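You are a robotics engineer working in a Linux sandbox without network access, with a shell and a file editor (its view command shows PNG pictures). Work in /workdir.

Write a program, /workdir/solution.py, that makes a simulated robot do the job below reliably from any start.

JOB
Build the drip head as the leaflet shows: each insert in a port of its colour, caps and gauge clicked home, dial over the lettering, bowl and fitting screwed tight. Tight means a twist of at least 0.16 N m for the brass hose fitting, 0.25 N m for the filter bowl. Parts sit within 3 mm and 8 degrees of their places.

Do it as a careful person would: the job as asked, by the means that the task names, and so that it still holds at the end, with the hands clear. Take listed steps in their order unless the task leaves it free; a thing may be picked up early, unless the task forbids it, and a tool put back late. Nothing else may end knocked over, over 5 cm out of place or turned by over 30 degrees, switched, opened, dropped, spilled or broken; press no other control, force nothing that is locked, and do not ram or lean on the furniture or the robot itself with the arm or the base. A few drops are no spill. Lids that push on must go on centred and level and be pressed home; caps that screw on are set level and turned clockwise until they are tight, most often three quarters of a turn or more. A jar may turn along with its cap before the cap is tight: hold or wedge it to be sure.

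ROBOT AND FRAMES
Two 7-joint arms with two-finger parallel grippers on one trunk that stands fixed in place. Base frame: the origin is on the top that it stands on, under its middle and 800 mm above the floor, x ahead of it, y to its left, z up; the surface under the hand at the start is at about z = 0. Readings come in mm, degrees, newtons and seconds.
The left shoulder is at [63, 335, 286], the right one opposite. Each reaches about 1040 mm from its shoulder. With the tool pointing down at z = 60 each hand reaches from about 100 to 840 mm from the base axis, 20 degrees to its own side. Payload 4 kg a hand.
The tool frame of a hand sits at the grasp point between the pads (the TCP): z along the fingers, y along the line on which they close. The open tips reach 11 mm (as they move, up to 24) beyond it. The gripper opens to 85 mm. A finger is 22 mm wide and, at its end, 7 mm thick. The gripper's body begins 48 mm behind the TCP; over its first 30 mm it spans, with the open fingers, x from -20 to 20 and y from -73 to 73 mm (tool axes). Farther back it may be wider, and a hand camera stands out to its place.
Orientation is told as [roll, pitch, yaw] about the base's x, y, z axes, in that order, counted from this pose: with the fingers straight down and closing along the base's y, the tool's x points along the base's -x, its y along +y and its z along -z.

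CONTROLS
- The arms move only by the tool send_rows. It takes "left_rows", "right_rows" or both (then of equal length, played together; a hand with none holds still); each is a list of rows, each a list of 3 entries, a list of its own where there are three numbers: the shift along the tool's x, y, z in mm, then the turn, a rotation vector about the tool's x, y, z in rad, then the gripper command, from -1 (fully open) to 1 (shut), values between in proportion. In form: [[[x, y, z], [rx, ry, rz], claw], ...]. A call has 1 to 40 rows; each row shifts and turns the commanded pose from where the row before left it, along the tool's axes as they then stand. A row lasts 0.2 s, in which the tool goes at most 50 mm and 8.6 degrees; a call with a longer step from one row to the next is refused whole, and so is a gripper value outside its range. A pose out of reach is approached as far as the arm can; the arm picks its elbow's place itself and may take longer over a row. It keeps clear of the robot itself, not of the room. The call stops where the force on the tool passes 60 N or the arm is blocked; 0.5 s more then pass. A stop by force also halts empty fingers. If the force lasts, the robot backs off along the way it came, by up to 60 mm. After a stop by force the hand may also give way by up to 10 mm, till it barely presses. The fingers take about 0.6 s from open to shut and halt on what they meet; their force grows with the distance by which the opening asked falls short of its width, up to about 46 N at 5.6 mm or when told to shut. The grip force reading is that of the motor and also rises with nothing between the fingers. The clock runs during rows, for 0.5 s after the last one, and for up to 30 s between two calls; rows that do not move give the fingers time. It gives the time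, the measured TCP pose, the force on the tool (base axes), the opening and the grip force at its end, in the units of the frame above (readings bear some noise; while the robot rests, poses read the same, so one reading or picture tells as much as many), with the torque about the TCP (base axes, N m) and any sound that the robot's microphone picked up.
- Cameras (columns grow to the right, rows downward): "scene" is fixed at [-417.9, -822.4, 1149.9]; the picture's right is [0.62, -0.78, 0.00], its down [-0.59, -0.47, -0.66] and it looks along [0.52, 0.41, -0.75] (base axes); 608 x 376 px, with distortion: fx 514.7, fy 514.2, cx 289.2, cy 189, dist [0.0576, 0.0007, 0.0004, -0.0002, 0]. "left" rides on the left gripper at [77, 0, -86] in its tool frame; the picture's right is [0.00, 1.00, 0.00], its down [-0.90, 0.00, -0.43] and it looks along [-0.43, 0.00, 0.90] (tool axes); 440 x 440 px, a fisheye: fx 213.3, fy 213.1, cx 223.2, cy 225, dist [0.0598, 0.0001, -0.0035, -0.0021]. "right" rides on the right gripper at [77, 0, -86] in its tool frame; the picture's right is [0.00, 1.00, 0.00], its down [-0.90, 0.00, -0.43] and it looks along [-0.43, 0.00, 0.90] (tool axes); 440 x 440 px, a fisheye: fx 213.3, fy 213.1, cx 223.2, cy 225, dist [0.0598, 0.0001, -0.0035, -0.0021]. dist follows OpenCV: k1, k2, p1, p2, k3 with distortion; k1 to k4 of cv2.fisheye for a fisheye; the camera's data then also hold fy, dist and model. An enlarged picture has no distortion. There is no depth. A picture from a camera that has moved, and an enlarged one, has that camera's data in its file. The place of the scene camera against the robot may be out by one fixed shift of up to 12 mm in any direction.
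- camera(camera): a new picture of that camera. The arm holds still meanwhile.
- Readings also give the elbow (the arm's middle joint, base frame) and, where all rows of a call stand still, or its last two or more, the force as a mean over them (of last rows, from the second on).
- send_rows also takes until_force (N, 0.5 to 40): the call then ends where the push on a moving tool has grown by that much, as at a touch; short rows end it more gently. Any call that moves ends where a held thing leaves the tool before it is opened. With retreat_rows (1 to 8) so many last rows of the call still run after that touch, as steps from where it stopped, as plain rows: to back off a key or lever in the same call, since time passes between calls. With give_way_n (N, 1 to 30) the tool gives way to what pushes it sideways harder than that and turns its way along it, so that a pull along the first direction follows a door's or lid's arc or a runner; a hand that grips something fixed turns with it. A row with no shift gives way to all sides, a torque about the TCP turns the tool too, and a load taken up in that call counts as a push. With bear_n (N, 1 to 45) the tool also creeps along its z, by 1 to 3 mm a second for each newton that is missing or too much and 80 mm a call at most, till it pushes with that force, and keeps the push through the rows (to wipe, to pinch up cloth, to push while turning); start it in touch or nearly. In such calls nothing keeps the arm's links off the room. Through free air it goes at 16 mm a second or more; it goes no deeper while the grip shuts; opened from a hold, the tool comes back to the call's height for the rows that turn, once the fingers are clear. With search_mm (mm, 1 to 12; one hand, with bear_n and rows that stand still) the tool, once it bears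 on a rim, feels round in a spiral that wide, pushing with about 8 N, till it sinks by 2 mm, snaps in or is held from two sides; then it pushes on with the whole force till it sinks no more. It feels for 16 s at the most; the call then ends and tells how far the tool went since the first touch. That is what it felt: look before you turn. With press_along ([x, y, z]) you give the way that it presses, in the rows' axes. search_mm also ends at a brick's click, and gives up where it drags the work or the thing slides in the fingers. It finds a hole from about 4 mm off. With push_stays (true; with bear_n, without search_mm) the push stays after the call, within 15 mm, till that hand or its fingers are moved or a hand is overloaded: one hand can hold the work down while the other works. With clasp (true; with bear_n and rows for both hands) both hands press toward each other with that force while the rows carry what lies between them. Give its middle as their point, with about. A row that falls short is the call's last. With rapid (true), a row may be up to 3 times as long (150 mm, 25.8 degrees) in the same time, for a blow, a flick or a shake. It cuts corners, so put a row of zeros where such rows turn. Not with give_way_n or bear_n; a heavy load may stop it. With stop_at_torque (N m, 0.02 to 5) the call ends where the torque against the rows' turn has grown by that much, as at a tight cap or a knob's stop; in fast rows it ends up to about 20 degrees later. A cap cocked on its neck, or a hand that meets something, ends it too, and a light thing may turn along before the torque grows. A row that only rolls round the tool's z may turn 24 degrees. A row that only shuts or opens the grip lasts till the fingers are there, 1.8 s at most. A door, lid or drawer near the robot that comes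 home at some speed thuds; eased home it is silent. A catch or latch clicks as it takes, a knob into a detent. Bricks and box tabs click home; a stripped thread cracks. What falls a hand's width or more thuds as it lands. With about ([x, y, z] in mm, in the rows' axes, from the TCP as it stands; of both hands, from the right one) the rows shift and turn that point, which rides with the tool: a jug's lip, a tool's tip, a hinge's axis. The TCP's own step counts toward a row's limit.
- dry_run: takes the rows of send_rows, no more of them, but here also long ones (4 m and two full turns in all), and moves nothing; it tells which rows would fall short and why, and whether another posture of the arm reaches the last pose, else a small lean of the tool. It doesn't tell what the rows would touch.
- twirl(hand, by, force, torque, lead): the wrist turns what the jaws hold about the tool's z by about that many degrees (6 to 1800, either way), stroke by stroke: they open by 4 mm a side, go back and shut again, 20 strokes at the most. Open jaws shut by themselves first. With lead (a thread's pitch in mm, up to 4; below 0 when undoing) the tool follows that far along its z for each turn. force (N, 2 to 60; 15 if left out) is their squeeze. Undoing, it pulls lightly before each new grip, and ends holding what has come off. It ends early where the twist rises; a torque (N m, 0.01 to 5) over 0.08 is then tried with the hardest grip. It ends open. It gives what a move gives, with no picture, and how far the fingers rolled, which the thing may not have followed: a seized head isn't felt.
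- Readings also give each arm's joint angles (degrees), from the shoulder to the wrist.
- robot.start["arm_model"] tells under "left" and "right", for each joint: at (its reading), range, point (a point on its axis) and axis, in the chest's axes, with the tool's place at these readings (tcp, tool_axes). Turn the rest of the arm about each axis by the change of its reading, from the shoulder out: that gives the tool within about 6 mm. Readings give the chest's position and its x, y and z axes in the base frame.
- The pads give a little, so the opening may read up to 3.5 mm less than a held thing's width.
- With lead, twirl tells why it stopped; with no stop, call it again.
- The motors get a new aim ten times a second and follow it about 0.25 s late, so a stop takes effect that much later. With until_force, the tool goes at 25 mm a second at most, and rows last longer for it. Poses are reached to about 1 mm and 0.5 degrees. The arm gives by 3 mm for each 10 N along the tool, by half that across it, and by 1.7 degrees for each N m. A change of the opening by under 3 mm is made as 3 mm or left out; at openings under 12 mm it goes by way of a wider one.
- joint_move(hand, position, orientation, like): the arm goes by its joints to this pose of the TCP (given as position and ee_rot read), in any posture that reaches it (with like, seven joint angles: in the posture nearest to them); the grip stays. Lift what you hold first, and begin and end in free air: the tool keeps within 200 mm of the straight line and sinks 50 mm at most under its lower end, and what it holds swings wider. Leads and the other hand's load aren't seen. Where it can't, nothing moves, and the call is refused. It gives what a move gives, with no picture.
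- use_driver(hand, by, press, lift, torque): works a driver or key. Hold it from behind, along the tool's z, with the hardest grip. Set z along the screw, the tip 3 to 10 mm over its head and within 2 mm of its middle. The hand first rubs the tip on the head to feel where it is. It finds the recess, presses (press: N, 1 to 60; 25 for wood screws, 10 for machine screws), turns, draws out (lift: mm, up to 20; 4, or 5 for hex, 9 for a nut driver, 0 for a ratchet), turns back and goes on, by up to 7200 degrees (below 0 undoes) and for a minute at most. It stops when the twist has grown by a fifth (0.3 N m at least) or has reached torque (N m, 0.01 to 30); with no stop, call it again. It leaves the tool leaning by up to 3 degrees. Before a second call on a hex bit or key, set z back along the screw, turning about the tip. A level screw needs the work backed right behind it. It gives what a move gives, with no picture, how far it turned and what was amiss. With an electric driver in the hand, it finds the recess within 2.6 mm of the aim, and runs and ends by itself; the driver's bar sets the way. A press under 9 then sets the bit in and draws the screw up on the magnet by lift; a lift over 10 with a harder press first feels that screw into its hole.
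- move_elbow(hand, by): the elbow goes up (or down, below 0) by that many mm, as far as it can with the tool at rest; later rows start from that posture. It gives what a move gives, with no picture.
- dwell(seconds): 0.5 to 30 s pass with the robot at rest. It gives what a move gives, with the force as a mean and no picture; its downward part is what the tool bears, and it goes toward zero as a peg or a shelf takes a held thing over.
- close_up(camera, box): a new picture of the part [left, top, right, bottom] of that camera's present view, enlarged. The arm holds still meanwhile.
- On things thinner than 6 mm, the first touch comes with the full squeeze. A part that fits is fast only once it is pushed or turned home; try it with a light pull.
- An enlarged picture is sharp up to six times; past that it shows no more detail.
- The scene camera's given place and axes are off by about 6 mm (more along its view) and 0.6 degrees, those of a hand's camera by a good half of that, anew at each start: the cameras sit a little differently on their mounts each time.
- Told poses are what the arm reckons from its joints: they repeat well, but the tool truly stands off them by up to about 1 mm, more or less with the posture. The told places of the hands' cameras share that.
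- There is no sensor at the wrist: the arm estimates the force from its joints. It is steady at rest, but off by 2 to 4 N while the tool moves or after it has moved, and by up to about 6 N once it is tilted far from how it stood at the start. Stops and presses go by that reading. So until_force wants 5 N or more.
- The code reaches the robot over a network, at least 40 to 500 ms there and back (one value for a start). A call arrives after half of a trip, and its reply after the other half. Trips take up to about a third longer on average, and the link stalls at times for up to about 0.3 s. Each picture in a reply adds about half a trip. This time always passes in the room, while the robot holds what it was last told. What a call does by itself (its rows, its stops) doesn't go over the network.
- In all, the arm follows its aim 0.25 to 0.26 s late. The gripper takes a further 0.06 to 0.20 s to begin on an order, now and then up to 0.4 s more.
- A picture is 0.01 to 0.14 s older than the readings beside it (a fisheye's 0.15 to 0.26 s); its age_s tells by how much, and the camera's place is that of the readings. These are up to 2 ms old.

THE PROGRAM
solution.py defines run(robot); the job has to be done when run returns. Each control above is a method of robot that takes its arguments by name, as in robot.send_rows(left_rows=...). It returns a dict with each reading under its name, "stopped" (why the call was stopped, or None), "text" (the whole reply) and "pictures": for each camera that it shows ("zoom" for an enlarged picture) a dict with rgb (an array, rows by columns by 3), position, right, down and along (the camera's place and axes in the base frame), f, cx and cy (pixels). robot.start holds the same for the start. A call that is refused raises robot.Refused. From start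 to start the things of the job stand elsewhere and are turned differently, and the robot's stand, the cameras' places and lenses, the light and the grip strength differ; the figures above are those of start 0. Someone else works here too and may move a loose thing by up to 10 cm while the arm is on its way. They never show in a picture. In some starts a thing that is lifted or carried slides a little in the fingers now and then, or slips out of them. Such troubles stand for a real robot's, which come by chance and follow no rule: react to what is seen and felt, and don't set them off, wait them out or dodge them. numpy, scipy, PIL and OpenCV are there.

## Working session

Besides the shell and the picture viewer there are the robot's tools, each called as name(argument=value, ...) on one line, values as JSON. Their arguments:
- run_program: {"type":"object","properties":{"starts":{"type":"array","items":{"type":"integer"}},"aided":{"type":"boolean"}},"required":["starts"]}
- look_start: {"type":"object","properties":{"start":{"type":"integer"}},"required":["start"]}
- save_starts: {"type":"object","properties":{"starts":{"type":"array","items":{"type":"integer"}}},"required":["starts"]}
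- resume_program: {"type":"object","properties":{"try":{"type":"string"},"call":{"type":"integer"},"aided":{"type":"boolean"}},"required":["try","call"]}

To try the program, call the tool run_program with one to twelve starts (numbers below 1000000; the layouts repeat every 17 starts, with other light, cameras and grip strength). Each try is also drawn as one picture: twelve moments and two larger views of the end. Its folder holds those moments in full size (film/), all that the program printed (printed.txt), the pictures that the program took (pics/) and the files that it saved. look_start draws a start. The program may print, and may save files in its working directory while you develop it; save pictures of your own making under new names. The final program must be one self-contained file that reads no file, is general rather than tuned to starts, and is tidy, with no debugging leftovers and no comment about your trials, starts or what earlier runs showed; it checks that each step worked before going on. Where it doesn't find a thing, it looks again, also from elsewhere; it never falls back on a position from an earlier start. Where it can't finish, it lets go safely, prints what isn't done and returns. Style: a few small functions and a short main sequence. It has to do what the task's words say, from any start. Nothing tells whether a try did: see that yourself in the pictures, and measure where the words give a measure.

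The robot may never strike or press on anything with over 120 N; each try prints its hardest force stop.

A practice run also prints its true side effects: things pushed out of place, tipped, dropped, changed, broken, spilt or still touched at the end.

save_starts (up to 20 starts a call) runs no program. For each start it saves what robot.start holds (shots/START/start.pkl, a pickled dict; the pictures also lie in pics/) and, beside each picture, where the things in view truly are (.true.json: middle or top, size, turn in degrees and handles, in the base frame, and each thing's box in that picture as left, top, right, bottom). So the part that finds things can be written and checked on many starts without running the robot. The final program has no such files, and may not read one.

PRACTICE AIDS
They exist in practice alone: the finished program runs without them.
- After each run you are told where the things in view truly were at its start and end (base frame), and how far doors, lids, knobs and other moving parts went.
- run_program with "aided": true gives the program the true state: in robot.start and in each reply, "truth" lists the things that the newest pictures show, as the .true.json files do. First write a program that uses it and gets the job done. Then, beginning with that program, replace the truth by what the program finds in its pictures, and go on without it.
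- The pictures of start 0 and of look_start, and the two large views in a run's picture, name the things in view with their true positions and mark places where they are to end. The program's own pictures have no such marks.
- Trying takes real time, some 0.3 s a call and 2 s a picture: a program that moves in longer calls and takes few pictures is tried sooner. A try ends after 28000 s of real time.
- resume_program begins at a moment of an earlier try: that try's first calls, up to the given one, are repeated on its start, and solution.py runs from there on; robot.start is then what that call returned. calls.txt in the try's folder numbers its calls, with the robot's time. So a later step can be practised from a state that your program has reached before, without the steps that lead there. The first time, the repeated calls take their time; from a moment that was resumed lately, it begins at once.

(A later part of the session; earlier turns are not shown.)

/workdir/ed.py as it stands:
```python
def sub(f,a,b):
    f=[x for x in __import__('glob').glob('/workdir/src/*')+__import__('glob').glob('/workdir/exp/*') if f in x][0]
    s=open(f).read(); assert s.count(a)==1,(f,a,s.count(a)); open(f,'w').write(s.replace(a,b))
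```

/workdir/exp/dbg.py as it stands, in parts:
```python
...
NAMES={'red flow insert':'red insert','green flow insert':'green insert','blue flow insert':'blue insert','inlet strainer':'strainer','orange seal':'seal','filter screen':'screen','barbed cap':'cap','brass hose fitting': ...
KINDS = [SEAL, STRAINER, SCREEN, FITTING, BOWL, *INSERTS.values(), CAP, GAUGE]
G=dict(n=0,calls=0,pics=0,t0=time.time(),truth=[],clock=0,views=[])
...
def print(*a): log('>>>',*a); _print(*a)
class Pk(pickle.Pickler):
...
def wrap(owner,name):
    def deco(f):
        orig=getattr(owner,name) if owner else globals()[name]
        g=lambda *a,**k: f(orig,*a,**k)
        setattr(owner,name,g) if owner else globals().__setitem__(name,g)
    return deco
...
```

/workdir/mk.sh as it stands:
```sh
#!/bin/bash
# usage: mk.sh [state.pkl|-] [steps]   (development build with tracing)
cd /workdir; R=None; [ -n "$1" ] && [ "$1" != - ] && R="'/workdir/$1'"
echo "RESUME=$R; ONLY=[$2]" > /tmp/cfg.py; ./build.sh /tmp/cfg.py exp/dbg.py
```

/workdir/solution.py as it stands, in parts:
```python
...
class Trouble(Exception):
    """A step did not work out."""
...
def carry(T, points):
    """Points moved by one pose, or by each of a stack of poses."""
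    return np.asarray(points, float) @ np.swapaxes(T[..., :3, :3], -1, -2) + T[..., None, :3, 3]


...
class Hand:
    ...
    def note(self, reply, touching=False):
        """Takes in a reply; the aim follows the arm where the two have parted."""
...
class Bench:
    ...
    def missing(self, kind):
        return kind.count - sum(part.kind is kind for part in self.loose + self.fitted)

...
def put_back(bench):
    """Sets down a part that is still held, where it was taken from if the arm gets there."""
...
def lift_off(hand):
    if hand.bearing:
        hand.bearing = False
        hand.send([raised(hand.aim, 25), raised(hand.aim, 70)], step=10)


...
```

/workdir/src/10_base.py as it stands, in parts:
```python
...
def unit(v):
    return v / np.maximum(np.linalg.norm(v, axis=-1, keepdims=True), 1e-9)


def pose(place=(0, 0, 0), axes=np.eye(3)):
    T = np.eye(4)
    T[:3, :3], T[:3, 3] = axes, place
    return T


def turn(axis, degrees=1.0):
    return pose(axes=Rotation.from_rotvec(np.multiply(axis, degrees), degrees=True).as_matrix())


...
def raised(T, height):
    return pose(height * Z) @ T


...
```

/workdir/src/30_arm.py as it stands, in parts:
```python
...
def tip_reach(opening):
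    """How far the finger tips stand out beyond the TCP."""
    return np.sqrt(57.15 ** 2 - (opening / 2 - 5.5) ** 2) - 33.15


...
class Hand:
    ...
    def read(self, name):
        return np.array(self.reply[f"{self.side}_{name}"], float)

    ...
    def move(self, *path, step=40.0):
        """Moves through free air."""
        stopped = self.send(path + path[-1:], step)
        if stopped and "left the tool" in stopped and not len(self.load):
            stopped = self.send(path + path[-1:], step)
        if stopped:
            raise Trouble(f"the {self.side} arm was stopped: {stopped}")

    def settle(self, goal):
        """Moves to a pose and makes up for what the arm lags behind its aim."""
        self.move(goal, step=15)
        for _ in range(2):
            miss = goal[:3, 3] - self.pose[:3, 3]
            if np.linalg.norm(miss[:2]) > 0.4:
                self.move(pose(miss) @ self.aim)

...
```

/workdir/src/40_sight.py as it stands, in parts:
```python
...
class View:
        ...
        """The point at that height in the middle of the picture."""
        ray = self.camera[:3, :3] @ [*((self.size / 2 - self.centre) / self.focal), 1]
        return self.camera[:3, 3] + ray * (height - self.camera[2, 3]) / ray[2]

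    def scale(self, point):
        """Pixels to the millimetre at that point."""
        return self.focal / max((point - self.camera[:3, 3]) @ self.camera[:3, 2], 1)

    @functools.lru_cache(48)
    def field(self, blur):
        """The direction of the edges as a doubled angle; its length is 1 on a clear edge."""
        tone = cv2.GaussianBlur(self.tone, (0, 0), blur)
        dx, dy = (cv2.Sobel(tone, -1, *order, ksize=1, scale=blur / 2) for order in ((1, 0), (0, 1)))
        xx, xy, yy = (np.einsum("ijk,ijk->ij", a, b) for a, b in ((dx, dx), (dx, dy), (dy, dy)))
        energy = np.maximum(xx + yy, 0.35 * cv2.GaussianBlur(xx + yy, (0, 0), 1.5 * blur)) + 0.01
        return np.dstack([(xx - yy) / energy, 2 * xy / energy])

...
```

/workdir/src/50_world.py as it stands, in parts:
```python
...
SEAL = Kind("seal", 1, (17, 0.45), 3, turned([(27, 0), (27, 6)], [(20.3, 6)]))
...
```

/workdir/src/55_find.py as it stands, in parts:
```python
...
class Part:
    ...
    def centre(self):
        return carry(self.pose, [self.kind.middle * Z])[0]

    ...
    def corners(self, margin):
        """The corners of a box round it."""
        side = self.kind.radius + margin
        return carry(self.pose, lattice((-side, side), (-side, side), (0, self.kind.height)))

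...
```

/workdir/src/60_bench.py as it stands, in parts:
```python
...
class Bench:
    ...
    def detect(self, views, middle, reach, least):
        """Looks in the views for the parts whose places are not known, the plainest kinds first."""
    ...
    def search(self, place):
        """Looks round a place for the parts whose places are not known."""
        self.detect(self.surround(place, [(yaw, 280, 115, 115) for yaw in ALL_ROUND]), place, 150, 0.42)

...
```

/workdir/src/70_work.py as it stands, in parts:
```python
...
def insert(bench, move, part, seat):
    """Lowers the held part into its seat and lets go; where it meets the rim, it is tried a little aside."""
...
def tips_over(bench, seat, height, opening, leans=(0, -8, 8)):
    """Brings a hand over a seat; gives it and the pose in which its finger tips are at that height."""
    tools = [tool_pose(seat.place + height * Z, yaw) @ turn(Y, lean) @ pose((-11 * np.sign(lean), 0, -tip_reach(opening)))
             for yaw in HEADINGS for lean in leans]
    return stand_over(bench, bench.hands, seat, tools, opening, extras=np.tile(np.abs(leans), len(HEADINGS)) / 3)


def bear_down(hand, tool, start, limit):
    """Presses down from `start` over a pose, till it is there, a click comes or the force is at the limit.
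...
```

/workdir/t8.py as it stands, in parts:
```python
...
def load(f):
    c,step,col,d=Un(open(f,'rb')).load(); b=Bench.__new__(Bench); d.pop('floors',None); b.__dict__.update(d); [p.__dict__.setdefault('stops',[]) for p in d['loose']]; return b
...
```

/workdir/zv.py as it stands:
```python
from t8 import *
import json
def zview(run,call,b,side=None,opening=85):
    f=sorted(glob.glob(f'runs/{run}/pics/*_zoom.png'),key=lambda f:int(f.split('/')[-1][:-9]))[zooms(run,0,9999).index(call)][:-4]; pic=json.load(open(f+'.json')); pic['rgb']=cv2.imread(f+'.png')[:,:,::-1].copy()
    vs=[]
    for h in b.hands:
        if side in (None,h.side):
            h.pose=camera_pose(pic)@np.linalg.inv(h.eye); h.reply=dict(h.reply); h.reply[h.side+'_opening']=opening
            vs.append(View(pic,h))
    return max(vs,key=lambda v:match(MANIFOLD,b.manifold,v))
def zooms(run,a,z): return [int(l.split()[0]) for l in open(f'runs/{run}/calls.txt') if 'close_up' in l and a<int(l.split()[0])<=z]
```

```bash
cd /workdir && cat > /tmp/e3.py <<'EOF'
from ed import sub
sub('55_','''(3, 3, 3, 5, 5, 5), screens, (2, 1.2, 0.8, 0.6))''','''(5, 5, 5, 8, 8, 8), screens, (4, 3, 3, 2, 1.2, 0.8))''')
sub('55_','''    kind, axis = part.kind, part.pose[:3, 2]
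    frame = pose(part.centre, np.column_stack([axis, unit(np.cross(Z, axis)), np.cross(axis, unit(np.cross(Z, axis)))]))
''','''    kind, frame = part.kind, pose(part.centre) @ turn(Z, np.degrees(np.arctan2(*part.pose[1::-1, 2])))
''')
sub('65_','np.arange(-170, 100, 10)','np.arange(-210, 100, 10)')
sub('70_','''def bear_down(hand, tool, start, limit):''','''def bear_down(hand, tool, start, limit, spread=0):''')
sub('70_','''    The hand gives way to forces from the side, lifts off again and tells how far short it stayed.
    """
    hand.settle(raised(tool, start))
    unloaded = hand.read("force")
    for _ in range(20):
        force, short = hand.read("force") - unloaded, hand.pose[2, 3] - tool[2, 3]
        if hand.clicked or force[2] > limit or short < 0.7:
            break
''','''    The hand gives way to forces from the side, and where it meets resistance the fingers part by up
    to `spread`. It lifts off again and tells how far short its tips stayed.
    """
    hand.settle(raised(tool, start))
    unloaded, opening = hand.read("force"), hand.asked
    for _ in range(20):
        force = hand.read("force") - unloaded
        short = (hand.pose - tool)[2, 3] + tip_reach(opening) - tip_reach(hand.asked)
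        if hand.clicked or force[2] > limit or short < 0.7:
            break
        hand.asked = min(hand.asked + 3.5 * (force[2] > 7), opening + spread)
''')
sub('70_','''    hand.move(raised(tool, start), raised(tool, 30), step=10)
    return short''','''    hand.move(raised(tool, start), raised(tool, 30), step=10)
    hand.asked = opening
    return short''')
sub('70_','''    hand, tool = tips_over(bench, seat, seat.home + SEAL.height, 44, [0])''','''    hand, tool = tips_over(bench, seat, seat.home + SEAL.height, 43, [0])''')
sub('70_','24 - depth, 18 + 2 * stroke))','24 - depth, 18 + 2 * stroke, 7))')
EOF
python3 /tmp/e3.py; cat > t9.py <<'EOF'
# offline re-run of the first survey against the truth at the start
import sys; sys.path.insert(0,'/workdir')
from zv import *
import re
run=sys.argv[1]
b=load(f'runs/{run}/state00.pkl'); old=list(b.loose); b.loose=[]
log=open(f'runs/{run}/log.txt').read()
end=int(re.search(r'\[(\d+) [^\n]*SAVED',log).group(1))
calls=[l for l in open(f'runs/{run}/calls.txt') if 'close_up' in l and int(l.split()[0])<=end][-20:]
vs=[zview(run,int(l.split()[0]),b,'left' if 'left' in l else 'right') for l in calls]
t=time.time(); b.detect(vs,b.origin[:3,3],560,0.25); print(run,f'{time.time()-t:.0f}s',len(old),len(b.loose))
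for p in b.loose:
    o=min((q for q in old if q.kind is p.kind),key=lambda q:np.linalg.norm(q.centre-p.centre),default=None)
    d=np.linalg.norm(o.corners(0).mean(0)-p.corners(0).mean(0)) if o else 99
    if d>1 or 0.05<abs(p.pose[2,2])<0.9: print('  ',p.kind.name,p.centre.round(),f'{p.score:.2f} pitch {p.pose[2,2]:.2f} was',o and o.centre.round(),o and f'{o.score:.2f}')
EOF
grep close_up runs/037_start5/calls.txt | head -2; (for s in 5 7 10 12; do OMP_NUM_THREADS=1 python3 t9.py 037_start$s; done > /tmp/a.txt 2>&1 &  for s in 6 8 11 13; do OMP_NUM_THREADS=1 python3 t9.py 037_start$s; done > /tmp/b.txt 2>&1; wait); cat /tmp/a.txt /tmp/b.txt
```

```text
8 22.1 s close_up
9 22.7 s close_up
037_start5 56s 18 18
   seal [296.  46.  24.] 0.78 pitch 1.00 was [298.  45.  24.] 0.90
   fitting [115.  52.  17.] 0.62 pitch 0.00 was [117.  52.  17.] 0.63
   gauge [268. 115.  10.] 0.58 pitch -0.01 was [270. 115.  10.] 0.56
037_start7 56s 18 18
   seal [301. 343.  24.] 0.83 pitch 1.00 was [298. 344.  24.] 0.90
   bowl [302. 445.  27.] 0.70 pitch 0.01 was [299. 445.  27.] 0.74
   fitting [145. 415.  12.] 0.69 pitch -0.04 was [141. 416.  17.] 0.72
   cap [205. 151.  21.] 0.60 pitch 0.00 was [201. 152.  27.] 0.60
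   gauge [365. 264.  62.] 0.58 pitch 1.00 was [363. 266.  62.] 0.73
   cap [210.  13.  29.] 0.55 pitch 1.00 was [206.  15.  30.] 0.66
   screen [158. 257.  25.] 0.52 pitch 1.00 was [151. 257.  25.] 0.63
   strainer [259. 256.  27.] 0.68 pitch 1.00 was [256. 257.  27.] 0.74
037_start10 58s 18 18
037_start12 56s 18 18
   bowl [292. 146.  27.] 0.79 pitch -0.01 was [287. 149.  27.] 0.80
   seal [298.  44.  24.] 0.65 pitch 1.00 was [297.  45.  24.] 0.88
   fitting [147.  83.  17.] 0.54 pitch 0.01 was [141.  85.  17.] 0.60
037_start6 57s 18 18
   fitting [142.   4.  17.] 0.53 pitch 0.00 was [143.   2.  17.] 0.63
037_start8 58s 18 18
   seal [301.  46.  24.] 0.87 pitch 1.00 was [298.  45.  24.] 0.90
   bowl [377.  51.  50.] 0.70 pitch 1.00 was [373.  50.  50.] 0.84
   fitting [221.  85.  30.] 0.61 pitch -0.00 was [218.  84.  30.] 0.62
   strainer [122.  22.  14.] 0.55 pitch 1.00 was [120.  22.  14.] 0.54
037_start11 57s 18 18
   seal [294. 301.  24.] 0.82 pitch 1.00 was [298. 295.  24.] 0.89
   fitting [220. 319.  38.] 0.73 pitch 0.02 was [223. 314.  30.] 0.73
   bowl [372. 305.  50.] 0.71 pitch 1.00 was [372. 300.  50.] 0.84
   cap [220. 179.  34.] 0.69 pitch 0.03 was [223. 174.  27.] 0.70
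   screen [140. 192.  25.] 0.68 pitch 1.00 was [145. 185.  25.] 0.76
   gauge [214.  97.  23.] 0.66 pitch -0.00 was [219.  92.  23.] 0.64
   strainer [245. 286.  27.] 0.68 pitch 1.00 was [248. 282.  27.] 0.75
037_start13 58s 18 18
   seal [301. 137.  24.] 0.92 pitch 1.00 was [301. 144.  24.] 0.92
   bowl [375. 143.  50.] 0.85 pitch 1.00 was [376. 149.  50.] 0.85
   fitting [121. 245.  17.] 0.61 pitch -0.00 was [119. 255.  17.] 0.60
   gauge [127.  62.  10.] 0.54 pitch -0.00 was [125.  69.  10.] 0.66
   strainer [ 298. -712.   14.] 0.41 pitch 1.00 was [173.  36.  14.] 0.45
```

```bash
cd /workdir && sort -k3 -n /tmp/load.txt | grep -v python | tail -1; cat >> exp/dbg.py <<'EOF'
DROP=globals().get('DROP',0)
if DROP:
    @wrap(Hand,'move')
    def _(o,h,*path,step=40.0):
        rng=G.setdefault('rng',np.random.default_rng(int(abs(h.robot.start['right_position'][1])*10+abs(h.robot.start['left_position'][0])*10)+SEED))
        if len(h.load) and not G.get('back') and len(path)>1 and rng.random()<DROP*(0.3 if len(path)==2 else 0.7):
            rows=h.rows(path,step)[:38]; rows=rows[:rng.integers(1,len(rows)+1)]; c=rows[0][2]
            rows[-1][2]=max(c-0.4,-1); h.robot.send_rows(**{h.side+'_rows':rows+[[[0,0,0],[0,0,0],max(c-0.4,-1)]]})
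            h.note(h.robot.send_rows(**{h.side+'_rows':[[[0,0,0],[0,0,0],c]]})); h.aim=h.pose
            log('  DROP at',h.pose[:3,3]); raise Trouble('test drop')
        return o(h,*path,step=step)
    @wrap(None,'put_back')
    def _(o,b):
        G['back']=True
        try: return o(b)
        finally: G['back']=False
    @wrap(None,'fit')
    def _(o,b,*a):
        try: o(b,*a)
        except Trouble as t: print('FAILED',t); put_back(b); lift_off(b.hands[1]); b.part=b.move=None
@wrap(Bench,'search')
def _(o,b,place):
    o(b,place); ms=[k for k in KINDS if b.missing(k)]
    for k in ms:
        log('  STILL MISSING',k.name,'near',place,[(t['centre'],t.get('tilt')) for t in G['truth'] if NAMES.get(t['name'])==k.name and not any(np.linalg.norm(carry(T,[k.height/2*Z])[0]-t['centre'])<15 for T in [p.pose for p in b.loose if p.kind is k]+[b.manifold@p.pose for p in b.fitted if p.kind is k])])
        if G.get('colours'): Pk(open(f"miss{G['calls']:04d}.pkl",'wb')).dump((G['calls'],G.get('step',0),G['colours'],b.__dict__))
@wrap(Hand,'look')
def _(o,h,p):
    r=o(h,p); open('sides.txt','a').write(f"{G['calls']} {h.side} {h.read('opening')}\n"); return r
EOF
sed -i 's/echo "RESUME=$R; ONLY=\[$2\]"/echo "RESUME=$R; ONLY=[$2]; DROP=${DROP:-0}; SEED=${SEED:-0}"/' mk.sh; sed -i 's/lru_cache(48)/lru_cache(32)/' src/40_sight.py
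cat >> zv.py <<'EOF'
def sview(run,call,b):
    side,op=[l.split()[1:] for l in open(f'runs/{run}/sides.txt') if int(l.split()[0])==call][0]
    return zview(run,call,b,side,float(op))
EOF
DROP=0.2 ./mk.sh - && head -c 0 solution.py; cat /tmp/cfg.py
```

```text
RESUME=None; ONLY=[]; DROP=0.2; SEED=0grep: (standard input): binary file matches
```

run_program(starts=[3,4,5,7,11,12,14,15,16,9], aided=true)

```text
start 3: the program ran to its end; ended at 3740 s after 1822 calls; force stops 0; side effects: none; picture: runs/038_start3/film.png
truly, at the start (base frame, mm): red flow insert middle [365.0, -389.0, 27.0], turned -118.0 degrees; green flow insert middle [283.0, -378.0, 27.0], turned 28.0 degrees; blue flow insert middle [332.0, -402.0, 27.0], turned 69.0 degrees; blue flow insert middle [131.0, -394.0, 14.0], turned 2.0 degrees; red flow insert middle [381.0, -444.0, 27.0], turned -59.0 degrees; green flow insert middle [385.0, -521.0, 14.0], turned 133.0 degrees; inlet strainer middle [125.0, 24.0, 14.0], turned -50.0 degrees; orange seal middle [298.0, 145.0, 24.0], turned -90.0 degrees; filter screen middle [205.0, 94.0, 38.0], turned -46.0 degrees; barbed cap middle [229.0, -372.0, 27.0], turned 14.0 degrees; barbed cap middle [205.0, -243.0, 37.0], turned -90.0 degrees; barbed cap middle [283.0, -417.0, 27.0], turned 179.0 degrees; barbed cap middle [178.0, -564.0, 14.0], turned 152.0 degrees; barbed cap middle [128.0, -457.0, 14.0], turned 33.0 degrees; barbed cap middle [261.0, -483.0, 27.0], turned -114.0 degrees; brass hose fitting middle [246.0, 232.0, 17.0], turned 22.0 degrees
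truly, at the end (base frame, mm): red flow insert middle [271.0, -258.0, 63.0], turned -130.0 degrees; green flow insert middle [273.0, -308.0, 63.0], turned 89.0 degrees; blue flow insert middle [270.0, -208.0, 63.0], turned 129.0 degrees; blue flow insert middle [323.0, -306.0, 63.0], turned -42.0 degrees; red flow insert middle [320.0, -206.0, 63.0], turned 132.0 degrees; green flow insert middle [321.0, -257.0, 63.0], turned -3.0 degrees; inlet strainer middle [288.0, -13.0, 63.0], turned 32.0 degrees; orange seal middle [290.0, -83.0, 52.0], turned -54.0 degrees; filter screen middle [290.0, -83.0, 92.0], turned -45.0 degrees; barbed cap middle [320.0, -206.0, 73.0], turned 21.0 degrees; barbed cap middle [321.0, -256.0, 73.0], turned -41.0 degrees; barbed cap middle [270.0, -208.0, 73.0], turned 98.0 degrees; barbed cap middle [323.0, -306.0, 73.0], turned 62.0 degrees; barbed cap middle [273.0, -308.0, 73.0], turned -87.0 degrees; barbed cap middle [271.0, -258.0, 73.0], turned 42.0 degrees; brass hose fitting middle [288.0, -13.0, 78.0], turned -20.0 degrees
Trying again: the bowl does not go into its seat.
Trying again: the bowl does not go into its seat.
Trying again: the bowl does not go into its seat.
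Trying again: test drop.
Trying again: test drop.
Trying again: the fingers did not close on the green insert.
Trying again: test drop.
Trying again: test drop.
Trying again: test drop.
Trying again: test drop.
Trying again: test drop.
Trying again: the right arm cannot bring the cap where it has to go.
Trying again: test drop.

start 4: the program ran to its end; ended at 4691 s after 2462 calls; force stops 0; side effects: none; picture: runs/038_start4/film.png
truly, at the start (base frame, mm): red flow insert middle [278.0, -411.0, 27.0], turned -24.0 degrees; green flow insert middle [397.0, -422.0, 27.0], turned 6.0 degrees; blue flow insert middle [350.0, -575.0, 14.0], turned 114.0 degrees; blue flow insert middle [200.0, -463.0, 27.0], turned 109.0 degrees; red flow insert middle [193.0, -562.0, 14.0], turned 104.0 degrees; green flow insert middle [312.0, -405.0, 27.0], turned 66.0 degrees; inlet strainer middle [137.0, 24.0, 14.0], turned 117.0 degrees; orange seal middle [298.0, 145.0, 24.0], turned -90.0 degrees; filter screen middle [211.0, 56.0, 38.0], turned -10.0 degrees; barbed cap middle [138.0, 83.0, 14.0], turned -139.0 degrees; barbed cap middle [388.0, -323.0, 27.0], turned 49.0 degrees; barbed cap middle [144.0, -552.0, 14.0], turned -86.0 degrees; barbed cap middle [312.0, -453.0, 27.0], turned -52.0 degrees; barbed cap middle [367.0, -535.0, 14.0], turned 7.0 degrees; barbed cap middle [114.0, -400.0, 14.0], turned -3.0 degrees; brass hose fitting middle [192.0, 292.0, 17.0], turned -100.0 degrees
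truly, at the end (base frame, mm): red flow insert middle [273.0, -257.0, 63.0], turned -39.0 degrees; green flow insert middle [323.0, -257.0, 63.0], turned 95.0 degrees; blue flow insert middle [324.0, -307.0, 63.0], turned 55.0 degrees; blue flow insert middle [273.0, -207.0, 63.0], turned -158.0 degrees; red flow insert middle [324.0, -207.0, 63.0], turned -90.0 degrees; green flow insert middle [274.0, -307.0, 63.0], turned 16.0 degrees; inlet strainer middle [298.0, -13.0, 63.0], turned -10.0 degrees; orange seal middle [298.0, -83.0, 52.0], turned 30.0 degrees; filter screen middle [298.0, -83.0, 92.0], turned 134.0 degrees; barbed cap middle [323.0, -257.0, 73.0], turned -157.0 degrees; barbed cap middle [324.0, -307.0, 73.0], turned -122.0 degrees; barbed cap middle [273.0, -257.0, 73.0], turned 61.0 degrees; barbed cap middle [323.0, -207.0, 73.0], turned 136.0 degrees; barbed cap middle [274.0, -307.0, 73.0], turned -51.0 degrees; barbed cap middle [273.0, -207.0, 73.0], turned 122.0 degrees; brass hose fitting middle [298.0, -13.0, 78.0], turned 98.0 degrees
Trying again: test drop.
Trying again: test drop.
Trying again: test drop.
Trying again: test drop.
Trying again: test drop.
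Trying again: test drop.
Trying again: test drop.
Trying again: test drop.
Trying again: the cap is not where it was seen.
Trying again: the cap is not where it was seen.
Trying again: the cap is not where it was seen.
Trying again: the gauge is not where it was seen.
Trying again: the gauge is not where it was seen.
Trying again: test drop.
Trying again: test drop.
Trying again: the gauge is not where it was seen.
Trying again: the gauge is not where it was seen.
Trying again: the gauge is not where it was seen.
Trying again: the gauge is not where it was seen.
Trying again: the gauge is not where it was seen.
Trying again: the gauge is not where it was seen.
Trying again: the gauge is not where it was seen.
Trying again: the gauge is not where it was seen.
Trying again: the gauge is not where it was seen.
FAILED the gauge could not be fitted

start 5: the program ran to its end; ended at 2384 s after 1029 calls; force stops 0; side effects: none; picture: runs/038_start5/film.png
truly, at the start (base frame, mm): red flow insert middle [134.0, -617.0, 14.0], turned -71.0 degrees; green flow insert middle [388.0, -427.0, 27.0], turned 130.0 degrees; blue flow insert middle [278.0, -601.0, 27.0], turned 155.0 degrees; blue flow insert middle [301.0, -457.0, 27.0], turned -89.0 degrees; red flow insert middle [175.0, -648.0, 14.0], turned 69.0 degrees; green flow insert middle [293.0, -549.0, 27.0], turned 76.0 degrees; inlet strainer middle [245.0, -53.0, 27.0], turned 76.0 degrees; orange seal middle [298.0, 45.0, 24.0], turned -90.0 degrees; filter screen middle [172.0, -16.0, 25.0], turned 63.0 degrees; barbed cap middle [216.0, -556.0, 27.0], turned 79.0 degrees; barbed cap middle [205.0, -343.0, 37.0], turned -90.0 degrees; barbed cap middle [108.0, -558.0, 14.0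], turned 84.0 degrees; barbed cap middle [366.0, -539.0, 27.0], turned 132.0 degrees; barbed cap middle [164.0, -568.0, 14.0], turned -40.0 degrees; barbed cap middle [344.0, -622.0, 15.0], turned -160.0 degrees; brass hose fitting middle [121.0, 64.0, 17.0], turned 159.0 degrees
truly, at the end (base frame, mm): red flow insert middle [323.0, -307.0, 63.0], turned 62.0 degrees; green flow insert middle [323.0, -357.0, 63.0], turned 165.0 degrees; blue flow insert middle [273.0, -308.0, 63.0], turned 80.0 degrees; blue flow insert middle [323.0, -407.0, 63.0], turned 1.0 degrees; red flow insert middle [273.0, -357.0, 63.0], turned -121.0 degrees; green flow insert middle [274.0, -407.0, 63.0], turned 16.0 degrees; inlet strainer middle [296.0, -113.0, 63.0], turned 49.0 degrees; orange seal middle [297.0, -184.0, 52.0], turned -45.0 degrees; filter screen middle [296.0, -183.0, 92.0], turned -27.0 degrees; barbed cap middle [323.0, -357.0, 73.0], turned 49.0 degrees; barbed cap middle [273.0, -357.0, 73.0], turned -34.0 degrees; barbed cap middle [323.0, -407.0, 73.0], turned 44.0 degrees; barbed cap middle [273.0, -407.0, 73.0], turned -94.0 degrees; barbed cap middle [273.0, -307.0, 73.0], turned -114.0 degrees; barbed cap middle [323.0, -307.0, 73.0], turned -161.0 degrees; brass hose fitting middle [296.0, -113.0, 78.0], turned -6.0 degrees
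Trying again: test drop.
Trying again: the fingers did not close on the cap.
Trying again: test drop.
Trying again: the cap is not where it was seen.

start 7: the program ran to its end; ended at 2464 s after 1158 calls; force stops 0; side effects: none; picture: runs/038_start7/film.png
truly, at the start (base frame, mm): red flow insert middle [358.0, -353.0, 14.0], turned -83.0 degrees; green flow insert middle [373.0, -207.0, 27.0], turned -169.0 degrees; blue flow insert middle [178.0, -344.0, 14.0], turned -147.0 degrees; blue flow insert middle [359.0, -326.0, 14.0], turned -95.0 degrees; red flow insert middle [217.0, -207.0, 27.0], turned -48.0 degrees; green flow insert middle [364.0, -170.0, 27.0], turned 37.0 degrees; inlet strainer middle [256.0, 259.0, 27.0], turned 33.0 degrees; orange seal middle [298.0, 345.0, 24.0], turned -90.0 degrees; filter screen middle [151.0, 259.0, 25.0], turned -36.0 degrees; barbed cap middle [205.0, 15.0, 37.0], turned -90.0 degrees; barbed cap middle [207.0, 151.0, 27.0], turned -24.0 degrees; barbed cap middle [308.0, -217.0, 27.0], turned -12.0 degrees; barbed cap middle [248.0, -261.0, 27.0], turned 11.0 degrees; barbed cap middle [130.0, -254.0, 14.0], turned -163.0 degrees; barbed cap middle [387.0, -251.0, 27.0], turned -23.0 degrees; brass hose fitting middle [147.0, 430.0, 17.0], turned 150.0 degrees
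truly, at the end (base frame, mm): red flow insert middle [323.0, -7.0, 63.0], turned -143.0 degrees; green flow insert middle [323.0, -56.0, 63.0], turned -124.0 degrees; blue flow insert middle [273.0, -6.0, 63.0], turned -54.0 degrees; blue flow insert middle [324.0, -106.0, 63.0], turned 2.0 degrees; red flow insert middle [273.0, -57.0, 63.0], turned -94.0 degrees; green flow insert middle [273.0, -107.0, 63.0], turned 37.0 degrees; inlet strainer middle [299.0, 188.0, 63.0], turned 33.0 degrees; orange seal middle [298.0, 117.0, 52.0], turned -165.0 degrees; filter screen middle [298.0, 118.0, 92.0], turned -81.0 degrees; barbed cap middle [323.0, -107.0, 73.0], turned -90.0 degrees; barbed cap middle [273.0, -7.0, 73.0], turned 151.0 degrees; barbed cap middle [273.0, -57.0, 73.0], turned 103.0 degrees; barbed cap middle [323.0, -7.0, 73.0], turned 88.0 degrees; barbed cap middle [273.0, -107.0, 73.0], turned -146.0 degrees; barbed cap middle [323.0, -57.0, 73.0], turned -16.0 degrees; brass hose fitting middle [298.0, 187.0, 78.0], turned 76.0 degrees
Trying again: test drop.
Trying again: test drop.
Trying again: the right arm was stopped: stopped in row 19 (right hand): the arm was blocked (upper arm on something outside); the commanded pose is now the measured one.
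Trying again: the cap is not where it was seen.
Trying again: test drop.

start 11: the program ran to its end; ended at 8120 s after 4579 calls; force stops 0; side effects: none; picture: runs/038_start11/film.png
truly, at the start (base frame, mm): red flow insert middle [369.0, -393.0, 14.0], turned 24.0 degrees; green flow insert middle [335.0, -317.0, 27.0], turned -153.0 degrees; blue flow insert middle [151.0, -268.0, 14.0], turned 11.0 degrees; blue flow insert middle [249.0, -331.0, 27.0], turned -20.0 degrees; red flow insert middle [381.0, -252.0, 27.0], turned -127.0 degrees; green flow insert middle [386.0, -202.0, 27.0], turned -146.0 degrees; inlet strainer middle [249.0, 282.0, 27.0], turned 98.0 degrees; orange seal middle [298.0, 295.0, 24.0], turned -90.0 degrees; filter screen middle [145.0, 185.0, 25.0], turned -43.0 degrees; barbed cap middle [205.0, -35.0, 37.0], turned -90.0 degrees; barbed cap middle [217.0, 172.0, 27.0], turned -163.0 degrees; barbed cap middle [263.0, -227.0, 27.0], turned -98.0 degrees; barbed cap middle [194.0, -409.0, 14.0], turned -13.0 degrees; barbed cap middle [254.0, -274.0, 27.0], turned -23.0 degrees; barbed cap middle [155.0, -330.0, 14.0], turned 82.0 degrees; brass hose fitting middle [220.0, 326.0, 30.0], turned 44.0 degrees
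truly, at the end (base frame, mm): red flow insert middle [274.0, -106.0, 63.0], turned 38.0 degrees; green flow insert middle [274.0, -156.0, 63.0], turned -122.0 degrees; blue flow insert middle [274.0, -56.0, 63.0], turned -4.0 degrees; blue flow insert middle [324.0, -156.0, 63.0], turned -101.0 degrees; red flow insert middle [324.0, -56.0, 63.0], turned 129.0 degrees; green flow insert middle [324.0, -106.0, 63.0], turned -85.0 degrees; inlet strainer middle [299.0, 138.0, 63.0], turned -111.0 degrees; orange seal middle [299.0, 68.0, 52.0], turned -100.0 degrees; filter screen middle [273.0, 256.0, 26.0], turned -146.0 degrees; barbed cap middle [274.0, -106.0, 73.0], turned 180.0 degrees; barbed cap middle [274.0, -56.0, 73.0], turned -88.0 degrees; barbed cap middle [324.0, -56.0, 73.0], turned 127.0 degrees; barbed cap middle [274.0, -156.0, 73.0], turned 158.0 degrees; barbed cap middle [324.0, -156.0, 73.0], turned -153.0 degrees; barbed cap middle [324.0, -106.0, 73.0], turned 113.0 degrees; brass hose fitting middle [299.0, 138.0, 78.0], turned -96.0 degrees
Trying again: test drop.
Trying again: no loose seal is to be seen.
Trying again: no loose seal is to be seen.
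Trying again: no loose seal is to be seen.
Trying again: no loose seal is to be seen.
Trying again: no loose seal is to be seen.
Trying again: no loose seal is to be seen.
Trying again: no loose seal is to be seen.
Trying again: no loose seal is to be seen.
Trying again: no loose seal is to be seen.
Trying again: no loose seal is to be seen.
Trying again: no loose seal is to be seen.
Trying again: no loose seal is to be seen.
Trying again: no loose seal is to be seen.
FAILED the seal could not be fitted
Trying again: test drop.
Trying again: test drop.
Trying again: the screen does not go into its seat.
Trying again: test drop.
Trying again: the screen does not go into its seat.
Trying again: neither hand gets at the screen.
Trying again: the screen is not where it was seen.
Trying again: the screen does not go into its seat.
Trying again: the screen is not where it was seen.
Trying again: test drop.
Trying again: the screen is not where it was seen.
Trying again: the screen does not go into its seat.
FAILED the screen could not be fitted
Trying again: the bowl's seat is not where it was.
Trying again: the bowl does not go into its seat.
Trying again: the bowl does not go into its seat.
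Trying again: the bowl does not go into its seat.
Trying again: the bowl does not go into its seat.
Trying again: the bowl does not go into its seat.
Trying again: the bowl does not go into its seat.
Trying again: test drop.
Trying again: test drop.
Trying again: neither hand gets at the cap.
Trying again: test drop.
Trying again: test drop.
Trying again: test drop.
Trying again: test drop.
Trying again: neither hand gets at the cap.
Trying again: test drop.
Trying again: the left arm was stopped: stopped in row 6 (left hand): the held thing left the tool; the commanded pose is now the measured one.
Trying again: test drop.

start 12: the program ran to its end; ended at 2881 s after 1506 calls; force stops 0; side effects: none; picture: runs/038_start12/film.png
truly, at the start (base frame, mm): red flow insert middle [246.0, -555.0, 27.0], turned -147.0 degrees; green flow insert middle [135.0, -495.0, 14.0], turned 127.0 degrees; blue flow insert middle [402.0, -449.0, 27.0], turned -20.0 degrees; blue flow insert middle [253.0, -459.0, 27.0], turned 101.0 degrees; red flow insert middle [252.0, -598.0, 27.0], turned -163.0 degrees; green flow insert middle [283.0, -489.0, 27.0], turned -172.0 degrees; inlet strainer middle [210.0, -163.0, 27.0], turned -46.0 degrees; orange seal middle [298.0, 45.0, 24.0], turned -90.0 degrees; filter screen middle [160.0, -31.0, 25.0], turned -153.0 degrees; barbed cap middle [153.0, -608.0, 14.0], turned -170.0 degrees; barbed cap middle [205.0, -343.0, 37.0], turned -90.0 degrees; barbed cap middle [198.0, -530.0, 27.0], turned -61.0 degrees; barbed cap middle [343.0, -563.0, 27.0], turned -120.0 degrees; barbed cap middle [444.0, -666.0, 14.0], turned 132.0 degrees; barbed cap middle [296.0, -640.0, 14.0], turned 53.0 degrees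; brass hose fitting middle [132.0, 78.0, 17.0], turned 130.0 degrees
truly, at the end (base frame, mm): red flow insert middle [241.0, -628.0, 7.0], turned 93.0 degrees; green flow insert middle [274.0, -407.0, 63.0], turned 83.0 degrees; blue flow insert middle [273.0, -307.0, 63.0], turned 146.0 degrees; blue flow insert middle [324.0, -407.0, 63.0], turned 176.0 degrees; red flow insert middle [274.0, -357.0, 63.0], turned 168.0 degrees; green flow insert middle [323.0, -357.0, 63.0], turned -19.0 degrees; inlet strainer middle [297.0, -113.0, 63.0], turned 45.0 degrees; orange seal middle [298.0, -183.0, 52.0], turned 150.0 degrees; filter screen middle [297.0, -183.0, 92.0], turned 165.0 degrees; barbed cap middle [323.0, -307.0, 73.0], turned 122.0 degrees; barbed cap middle [323.0, -357.0, 73.0], turned -44.0 degrees; barbed cap middle [273.0, -307.0, 73.0], turned -100.0 degrees; barbed cap middle [324.0, -407.0, 73.0], turned -85.0 degrees; barbed cap middle [273.0, -357.0, 73.0], turned 116.0 degrees; barbed cap middle [274.0, -407.0, 73.0], turned 129.0 degrees; brass hose fitting middle [297.0, -113.0, 78.0], turned 14.0 degrees
Trying again: test drop.
Trying again: test drop.
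Trying again: the fingers did not close on the red insert.
Trying again: neither hand gets at the red insert.
Trying again: neither hand gets at the red insert.
Trying again: neither hand gets at the red insert.
Trying again: neither hand gets at the red insert.
Trying again: neither hand gets at the red insert.
Trying again: neither hand gets at the red insert.
Trying again: neither hand gets at the red insert.
Trying again: neither hand gets at the red insert.
Trying again: neither hand gets at the red insert.
Trying again: neither hand gets at the red insert.
Trying again: neither hand gets at the red insert.
FAILED the red insert could not be fitted
Trying again: the cap is not to be seen in its seat.
Trying again: test drop.
Trying again: test drop.

start 14: the program ran to its end; ended at 8136 s after 3764 calls; force stops 11, the hardest at 121 N; side effects: mister tipped; mister was pushed out of place; picture: runs/038_start14/film.png
truly, at the start (base frame, mm): red flow insert middle [276.0, -340.0, 27.0], turned -27.0 degrees; green flow insert middle [386.0, -255.0, 27.0], turned 23.0 degrees; blue flow insert middle [391.0, -371.0, 27.0], turned 26.0 degrees; blue flow insert middle [129.0, -346.0, 14.0], turned 131.0 degrees; red flow insert middle [346.0, -402.0, 27.0], turned 77.0 degrees; green flow insert middle [387.0, -518.0, 14.0], turned -138.0 degrees; inlet strainer middle [297.0, 140.0, 27.0], turned -65.0 degrees; orange seal middle [298.0, 195.0, 24.0], turned -90.0 degrees; filter screen middle [163.0, 116.0, 25.0], turned -5.0 degrees; barbed cap middle [191.0, 163.0, 27.0], turned 92.0 degrees; barbed cap middle [252.0, -410.0, 27.0], turned -60.0 degrees; barbed cap middle [384.0, -485.0, 24.0], turned -93.0 degrees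; barbed cap middle [315.0, -331.0, 27.0], turned 66.0 degrees; barbed cap middle [105.0, -419.0, 14.0], turned 135.0 degrees; barbed cap middle [135.0, -540.0, 14.0], turned 10.0 degrees; brass hose fitting middle [136.0, 270.0, 17.0], turned 156.0 degrees
truly, at the end (base frame, mm): red flow insert middle [323.0, -157.0, 63.0], turned -122.0 degrees; green flow insert middle [274.0, -257.0, 63.0], turned -6.0 degrees; blue flow insert middle [273.0, -157.0, 63.0], turned 83.0 degrees; blue flow insert middle [324.0, -257.0, 63.0], turned 71.0 degrees; red flow insert middle [273.0, -207.0, 63.0], turned -103.0 degrees; green flow insert middle [420.0, -310.0, 7.0], turned 5.0 degrees; inlet strainer middle [298.0, 37.0, 63.0], turned 34.0 degrees; orange seal middle [299.0, -33.0, 52.0], turned -20.0 degrees; filter screen middle [298.0, -33.0, 92.0], turned 73.0 degrees; barbed cap middle [274.0, -257.0, 73.0], turned -48.0 degrees; barbed cap middle [324.0, -257.0, 73.0], turned -49.0 degrees; barbed cap middle [274.0, -207.0, 73.0], turned -141.0 degrees; barbed cap middle [273.0, -157.0, 73.0], turned 175.0 degrees; barbed cap middle [80.0, -389.0, 14.0], turned -48.0 degrees; barbed cap middle [324.0, -207.0, 73.0], turned 71.0 degrees; brass hose fitting middle [298.0, 37.0, 78.0], turned -102.0 degrees
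1 N (the readings are from after the stop); the commanded pose is now the measured one.
Trying again: no loose green insert is to be seen.
Trying again: no loose green insert is to be seen.
Trying again: the green insert is not where it was seen.
Trying again: the right arm was stopped: stopped in row 18 (right hand): the force on the tool passed its limit at 71 N (the readings are from after the stop); the commanded pose is now the measured one.
Trying again: no loose green insert is to be seen.
FAILED the green insert could not be fitted
Trying again: test drop.
Trying again: test drop.
Trying again: the right arm was stopped: stopped in row 24 (right hand): the force on the tool passed its limit at 78 N (the readings are from after the stop); the commanded pose is now the measured one.
Trying again: test drop.
Trying again: neither hand gets at the cap.
Trying again: neither hand gets at the cap.
Trying again: neither hand gets at the cap.
Trying again: neither hand gets at the cap.
Trying again: neither hand gets at the cap.
Trying again: the right arm was stopped: stopped in row 23 (right hand): the force on the tool passed its limit at 87 N (the readings are from after the stop); the commanded pose is now the measured one.
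Trying again: the right arm was stopped: stopped in row 20 (right hand): the force on the tool passed its limit at 83 N (the readings are from after the stop); the commanded pose is now the measured one.
Trying again: the right arm was stopped: stopped in row 17 (right hand): the force on the tool passed its limit at 68 N (the readings are from after the stop); the commanded pose is now the measured one.
Trying again: the right arm was stopped: stopped in row 18 (right hand): the force on the tool passed its limit at 72 N (the readings are from after the stop); the commanded pose is now the measured one.
Trying again: the right arm was stopped: stopped in row 20 (right hand): the force on the tool passed its limit at 81 N (the readings are from after the stop); the commanded pose is now the measured one.
Trying again: the cap is not where it was seen.
Trying again: neither hand gets at the cap.
Trying again: neither hand gets at the cap.
Trying again: neither hand gets at the cap.
Trying again: neither hand gets at the cap.
Trying again: neither hand gets at the cap.
Trying again: neither hand gets at the cap.
Trying again: neither hand gets at the cap.
Trying again: neither hand gets at the cap.
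FAILED the cap could not be fitted

start 15: the program ran to its end; ended at 4433 s after 2219 calls; force stops 0; side effects: none; picture: runs/038_start15/film.png
truly, at the start (base frame, mm): red flow insert middle [390.0, -406.0, 27.0], turned 157.0 degrees; green flow insert middle [171.0, -571.0, 14.0], turned -158.0 degrees; blue flow insert middle [360.0, -675.0, 14.0], turned -90.0 degrees; blue flow insert middle [315.0, -588.0, 27.0], turned -8.0 degrees; red flow insert middle [376.0, -447.0, 27.0], turned -5.0 degrees; green flow insert middle [252.0, -559.0, 27.0], turned -70.0 degrees; inlet strainer middle [291.0, 141.0, 14.0], turned 95.0 degrees; orange seal middle [298.0, 45.0, 24.0], turned -90.0 degrees; filter screen middle [220.0, -193.0, 38.0], turned -94.0 degrees; barbed cap middle [115.0, 7.0, 14.0], turned -145.0 degrees; barbed cap middle [360.0, -545.0, 27.0], turned 16.0 degrees; barbed cap middle [241.0, -521.0, 27.0], turned -119.0 degrees; barbed cap middle [354.0, -630.0, 14.0], turned -64.0 degrees; barbed cap middle [307.0, -532.0, 27.0], turned -22.0 degrees; barbed cap middle [132.0, -643.0, 14.0], turned -171.0 degrees; brass hose fitting middle [149.0, 94.0, 17.0], turned -119.0 degrees
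truly, at the end (base frame, mm): red flow insert middle [274.0, -357.0, 63.0], turned -40.0 degrees; green flow insert middle [274.0, -408.0, 63.0], turned -101.0 degrees; blue flow insert middle [274.0, -308.0, 63.0], turned 178.0 degrees; blue flow insert middle [323.0, -408.0, 63.0], turned -101.0 degrees; red flow insert middle [324.0, -308.0, 63.0], turned -66.0 degrees; green flow insert middle [324.0, -358.0, 63.0], turned -118.0 degrees; inlet strainer middle [299.0, -114.0, 63.0], turned 95.0 degrees; orange seal middle [299.0, -184.0, 52.0], turned 75.0 degrees; filter screen middle [299.0, -183.0, 92.0], turned -5.0 degrees; barbed cap middle [274.0, -408.0, 73.0], turned -58.0 degrees; barbed cap middle [324.0, -358.0, 73.0], turned 28.0 degrees; barbed cap middle [274.0, -308.0, 73.0], turned 30.0 degrees; barbed cap middle [324.0, -408.0, 73.0], turned -71.0 degrees; barbed cap middle [324.0, -308.0, 73.0], turned 83.0 degrees; barbed cap middle [274.0, -358.0, 73.0], turned -79.0 degrees; brass hose fitting middle [299.0, -114.0, 78.0], turned -154.0 degrees
Trying again: test drop.
Trying again: the cap is not to be seen in its seat.
Trying again: test drop.
Trying again: the fingers did not close on the cap.
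Trying again: test drop.
Trying again: test drop.
Trying again: the gauge is not where it was seen.
Trying again: the gauge is not where it was seen.
Trying again: the gauge is not where it was seen.
Trying again: the gauge is not where it was seen.
Trying again: the gauge is not where it was seen.
Trying again: the gauge is not where it was seen.
Trying again: the gauge is not where it was seen.
Trying again: no loose gauge is to be seen.
Trying again: neither hand gets at the gauge.
Trying again: the gauge is not where it was seen.
Trying again: the gauge is not where it was seen.
FAILED the gauge could not be fitted

start 16: the program ran to its end; ended at 3524 s after 1720 calls; force stops 0; side effects: none; picture: runs/038_start16/film.png
truly, at the start (base frame, mm): red flow insert middle [156.0, -747.0, 14.0], turned 19.0 degrees; green flow insert middle [351.0, -678.0, 27.0], turned -93.0 degrees; blue flow insert middle [332.0, -618.0, 27.0], turned -40.0 degrees; blue flow insert middle [114.0, -626.0, 14.0], turned 68.0 degrees; red flow insert middle [311.0, -689.0, 27.0], turned 168.0 degrees; green flow insert middle [289.0, -582.0, 27.0], turned -161.0 degrees; inlet strainer middle [246.0, 27.0, 14.0], turned -144.0 degrees; orange seal middle [298.0, -55.0, 24.0], turned -90.0 degrees; filter screen middle [201.0, -208.0, 38.0], turned 179.0 degrees; barbed cap middle [296.0, -149.0, 27.0], turned -27.0 degrees; barbed cap middle [205.0, -443.0, 37.0], turned -90.0 degrees; barbed cap middle [268.0, -691.0, 27.0], turned -2.0 degrees; barbed cap middle [156.0, -641.0, 14.0], turned 170.0 degrees; barbed cap middle [390.0, -562.0, 27.0], turned -98.0 degrees; brass hose fitting middle [82.0, -14.0, 17.0], turned 3.0 degrees; filter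 bowl middle [373.0, -50.0, 51.0], turned -90.0 degrees
truly, at the end (base frame, mm): blue flow insert middle [273.0, -408.0, 63.0], turned -116.0 degrees; red flow insert middle [307.0, -754.0, 7.0], turned 66.0 degrees; inlet strainer middle [297.0, -214.0, 63.0], turned -144.0 degrees; orange seal middle [298.0, -284.0, 52.0], turned -61.0 degrees; filter screen middle [298.0, -284.0, 92.0], turned -105.0 degrees; barbed cap middle [323.0, -408.0, 73.0], turned -93.0 degrees; barbed cap middle [273.0, -408.0, 73.0], turned -32.0 degrees; barbed cap middle [324.0, -508.0, 73.0], turned 154.0 degrees; barbed cap middle [273.0, -458.0, 73.0], turned 51.0 degrees; barbed cap middle [274.0, -508.0, 73.0], turned -27.0 degrees; barbed cap middle [323.0, -458.0, 73.0], turned 98.0 degrees; brass hose fitting middle [298.0, -214.0, 78.0], turned 63.0 degrees; filter bowl middle [298.0, -284.0, 92.0], turned -11.0 degrees; pressure gauge middle [298.0, -360.0, 84.0], turned -90.0 degrees; grow bag rim middle [129.0, 736.0, 193.0]; small spray bottle trigger middle [282.0, -815.0, 180.0], turned to -0.0 degrees (shut 0.0, open 20.0)
truly, parts that move: small spray bottle trigger turns from 0 (shut) to 20 (open) degrees: -0 at the start, -0 to -0 on the way, -0 at the end
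Trying again: test drop.
Trying again: test drop.
Trying again: test drop.
Trying again: test drop.
Trying again: the screen is not to be seen in its seat.
Trying again: test drop.
Trying again: neither hand gets at the red insert.
Trying again: neither hand gets at the red insert.
Trying again: the right arm was stopped: stopped in row 5 (right hand): the held thing left the tool; the commanded pose is now the measured one.
Trying again: neither hand gets at the red insert.
Trying again: neither hand gets at the red insert.
Trying again: neither hand gets at the red insert.
Trying again: neither hand gets at the red insert.
Trying again: neither hand gets at the red insert.
Trying again: neither hand gets at the red insert.
Trying again: neither hand gets at the red insert.
Trying again: neither hand gets at the red insert.
Trying again: neither hand gets at the red insert.
FAILED the red insert could not be fitted
Trying again: test drop.

start 9: the program ran to its end; ended at 3057 s after 1413 calls; force stops 0; side effects: none; picture: runs/038_start9/film.png
truly, at the start (base frame, mm): red flow insert middle [177.0, -331.0, 14.0], turned 179.0 degrees; green flow insert middle [209.0, -111.0, 27.0], turned 97.0 degrees; blue flow insert middle [372.0, -146.0, 27.0], turned 158.0 degrees; blue flow insert middle [287.0, -227.0, 27.0], turned 122.0 degrees; red flow insert middle [259.0, -327.0, 7.0], turned 96.0 degrees; green flow insert middle [227.0, -42.0, 27.0], turned 107.0 degrees; inlet strainer middle [240.0, 383.0, 27.0], turned 175.0 degrees; orange seal middle [298.0, 345.0, 24.0], turned -90.0 degrees; filter screen middle [280.0, 283.0, 38.0], turned 11.0 degrees; barbed cap middle [288.0, -169.0, 27.0], turned 39.0 degrees; barbed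 cap middle [203.0, 128.0, 27.0], turned -43.0 degrees; barbed cap middle [106.0, 215.0, 14.0], turned 149.0 degrees; barbed cap middle [148.0, -289.0, 14.0], turned -109.0 degrees; barbed cap middle [476.0, -364.0, 14.0], turned -23.0 degrees; barbed cap middle [173.0, -236.0, 15.0], turned -116.0 degrees; brass hose fitting middle [238.0, 443.0, 17.0], turned 35.0 degrees
truly, at the end (base frame, mm): red flow insert middle [273.0, -57.0, 63.0], turned -166.0 degrees; green flow insert middle [273.0, -108.0, 63.0], turned 114.0 degrees; blue flow insert middle [323.0, -107.0, 63.0], turned 11.0 degrees; blue flow insert middle [272.0, -8.0, 63.0], turned -42.0 degrees; red flow insert middle [322.0, -7.0, 63.0], turned 61.0 degrees; green flow insert middle [323.0, -57.0, 63.0], turned 149.0 degrees; inlet strainer middle [295.0, 187.0, 63.0], turned 63.0 degrees; orange seal middle [296.0, 117.0, 52.0], turned -164.0 degrees; filter screen middle [295.0, 117.0, 92.0], turned -59.0 degrees; barbed cap middle [322.0, -7.0, 73.0], turned -30.0 degrees; barbed cap middle [323.0, -107.0, 73.0], turned 47.0 degrees; barbed cap middle [273.0, -107.0, 73.0], turned -138.0 degrees; barbed cap middle [273.0, -57.0, 73.0], turned 162.0 degrees; barbed cap middle [323.0, -57.0, 73.0], turned -39.0 degrees; barbed cap middle [272.0, -7.0, 73.0], turned -172.0 degrees; brass hose fitting middle [295.0, 187.0, 78.0], turned 49.0 degrees
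Trying again: test drop.
Trying again: the fingers did not close on the screen.
Trying again: the screen is not where it was seen.
Trying again: the left arm was stopped: stopped in row 6 (left hand): the held thing left the tool; the commanded pose is now the measured one.
Trying again: test drop.
Trying again: the cap is not where it was seen.
Trying again: the gauge does not go into its seat.
```

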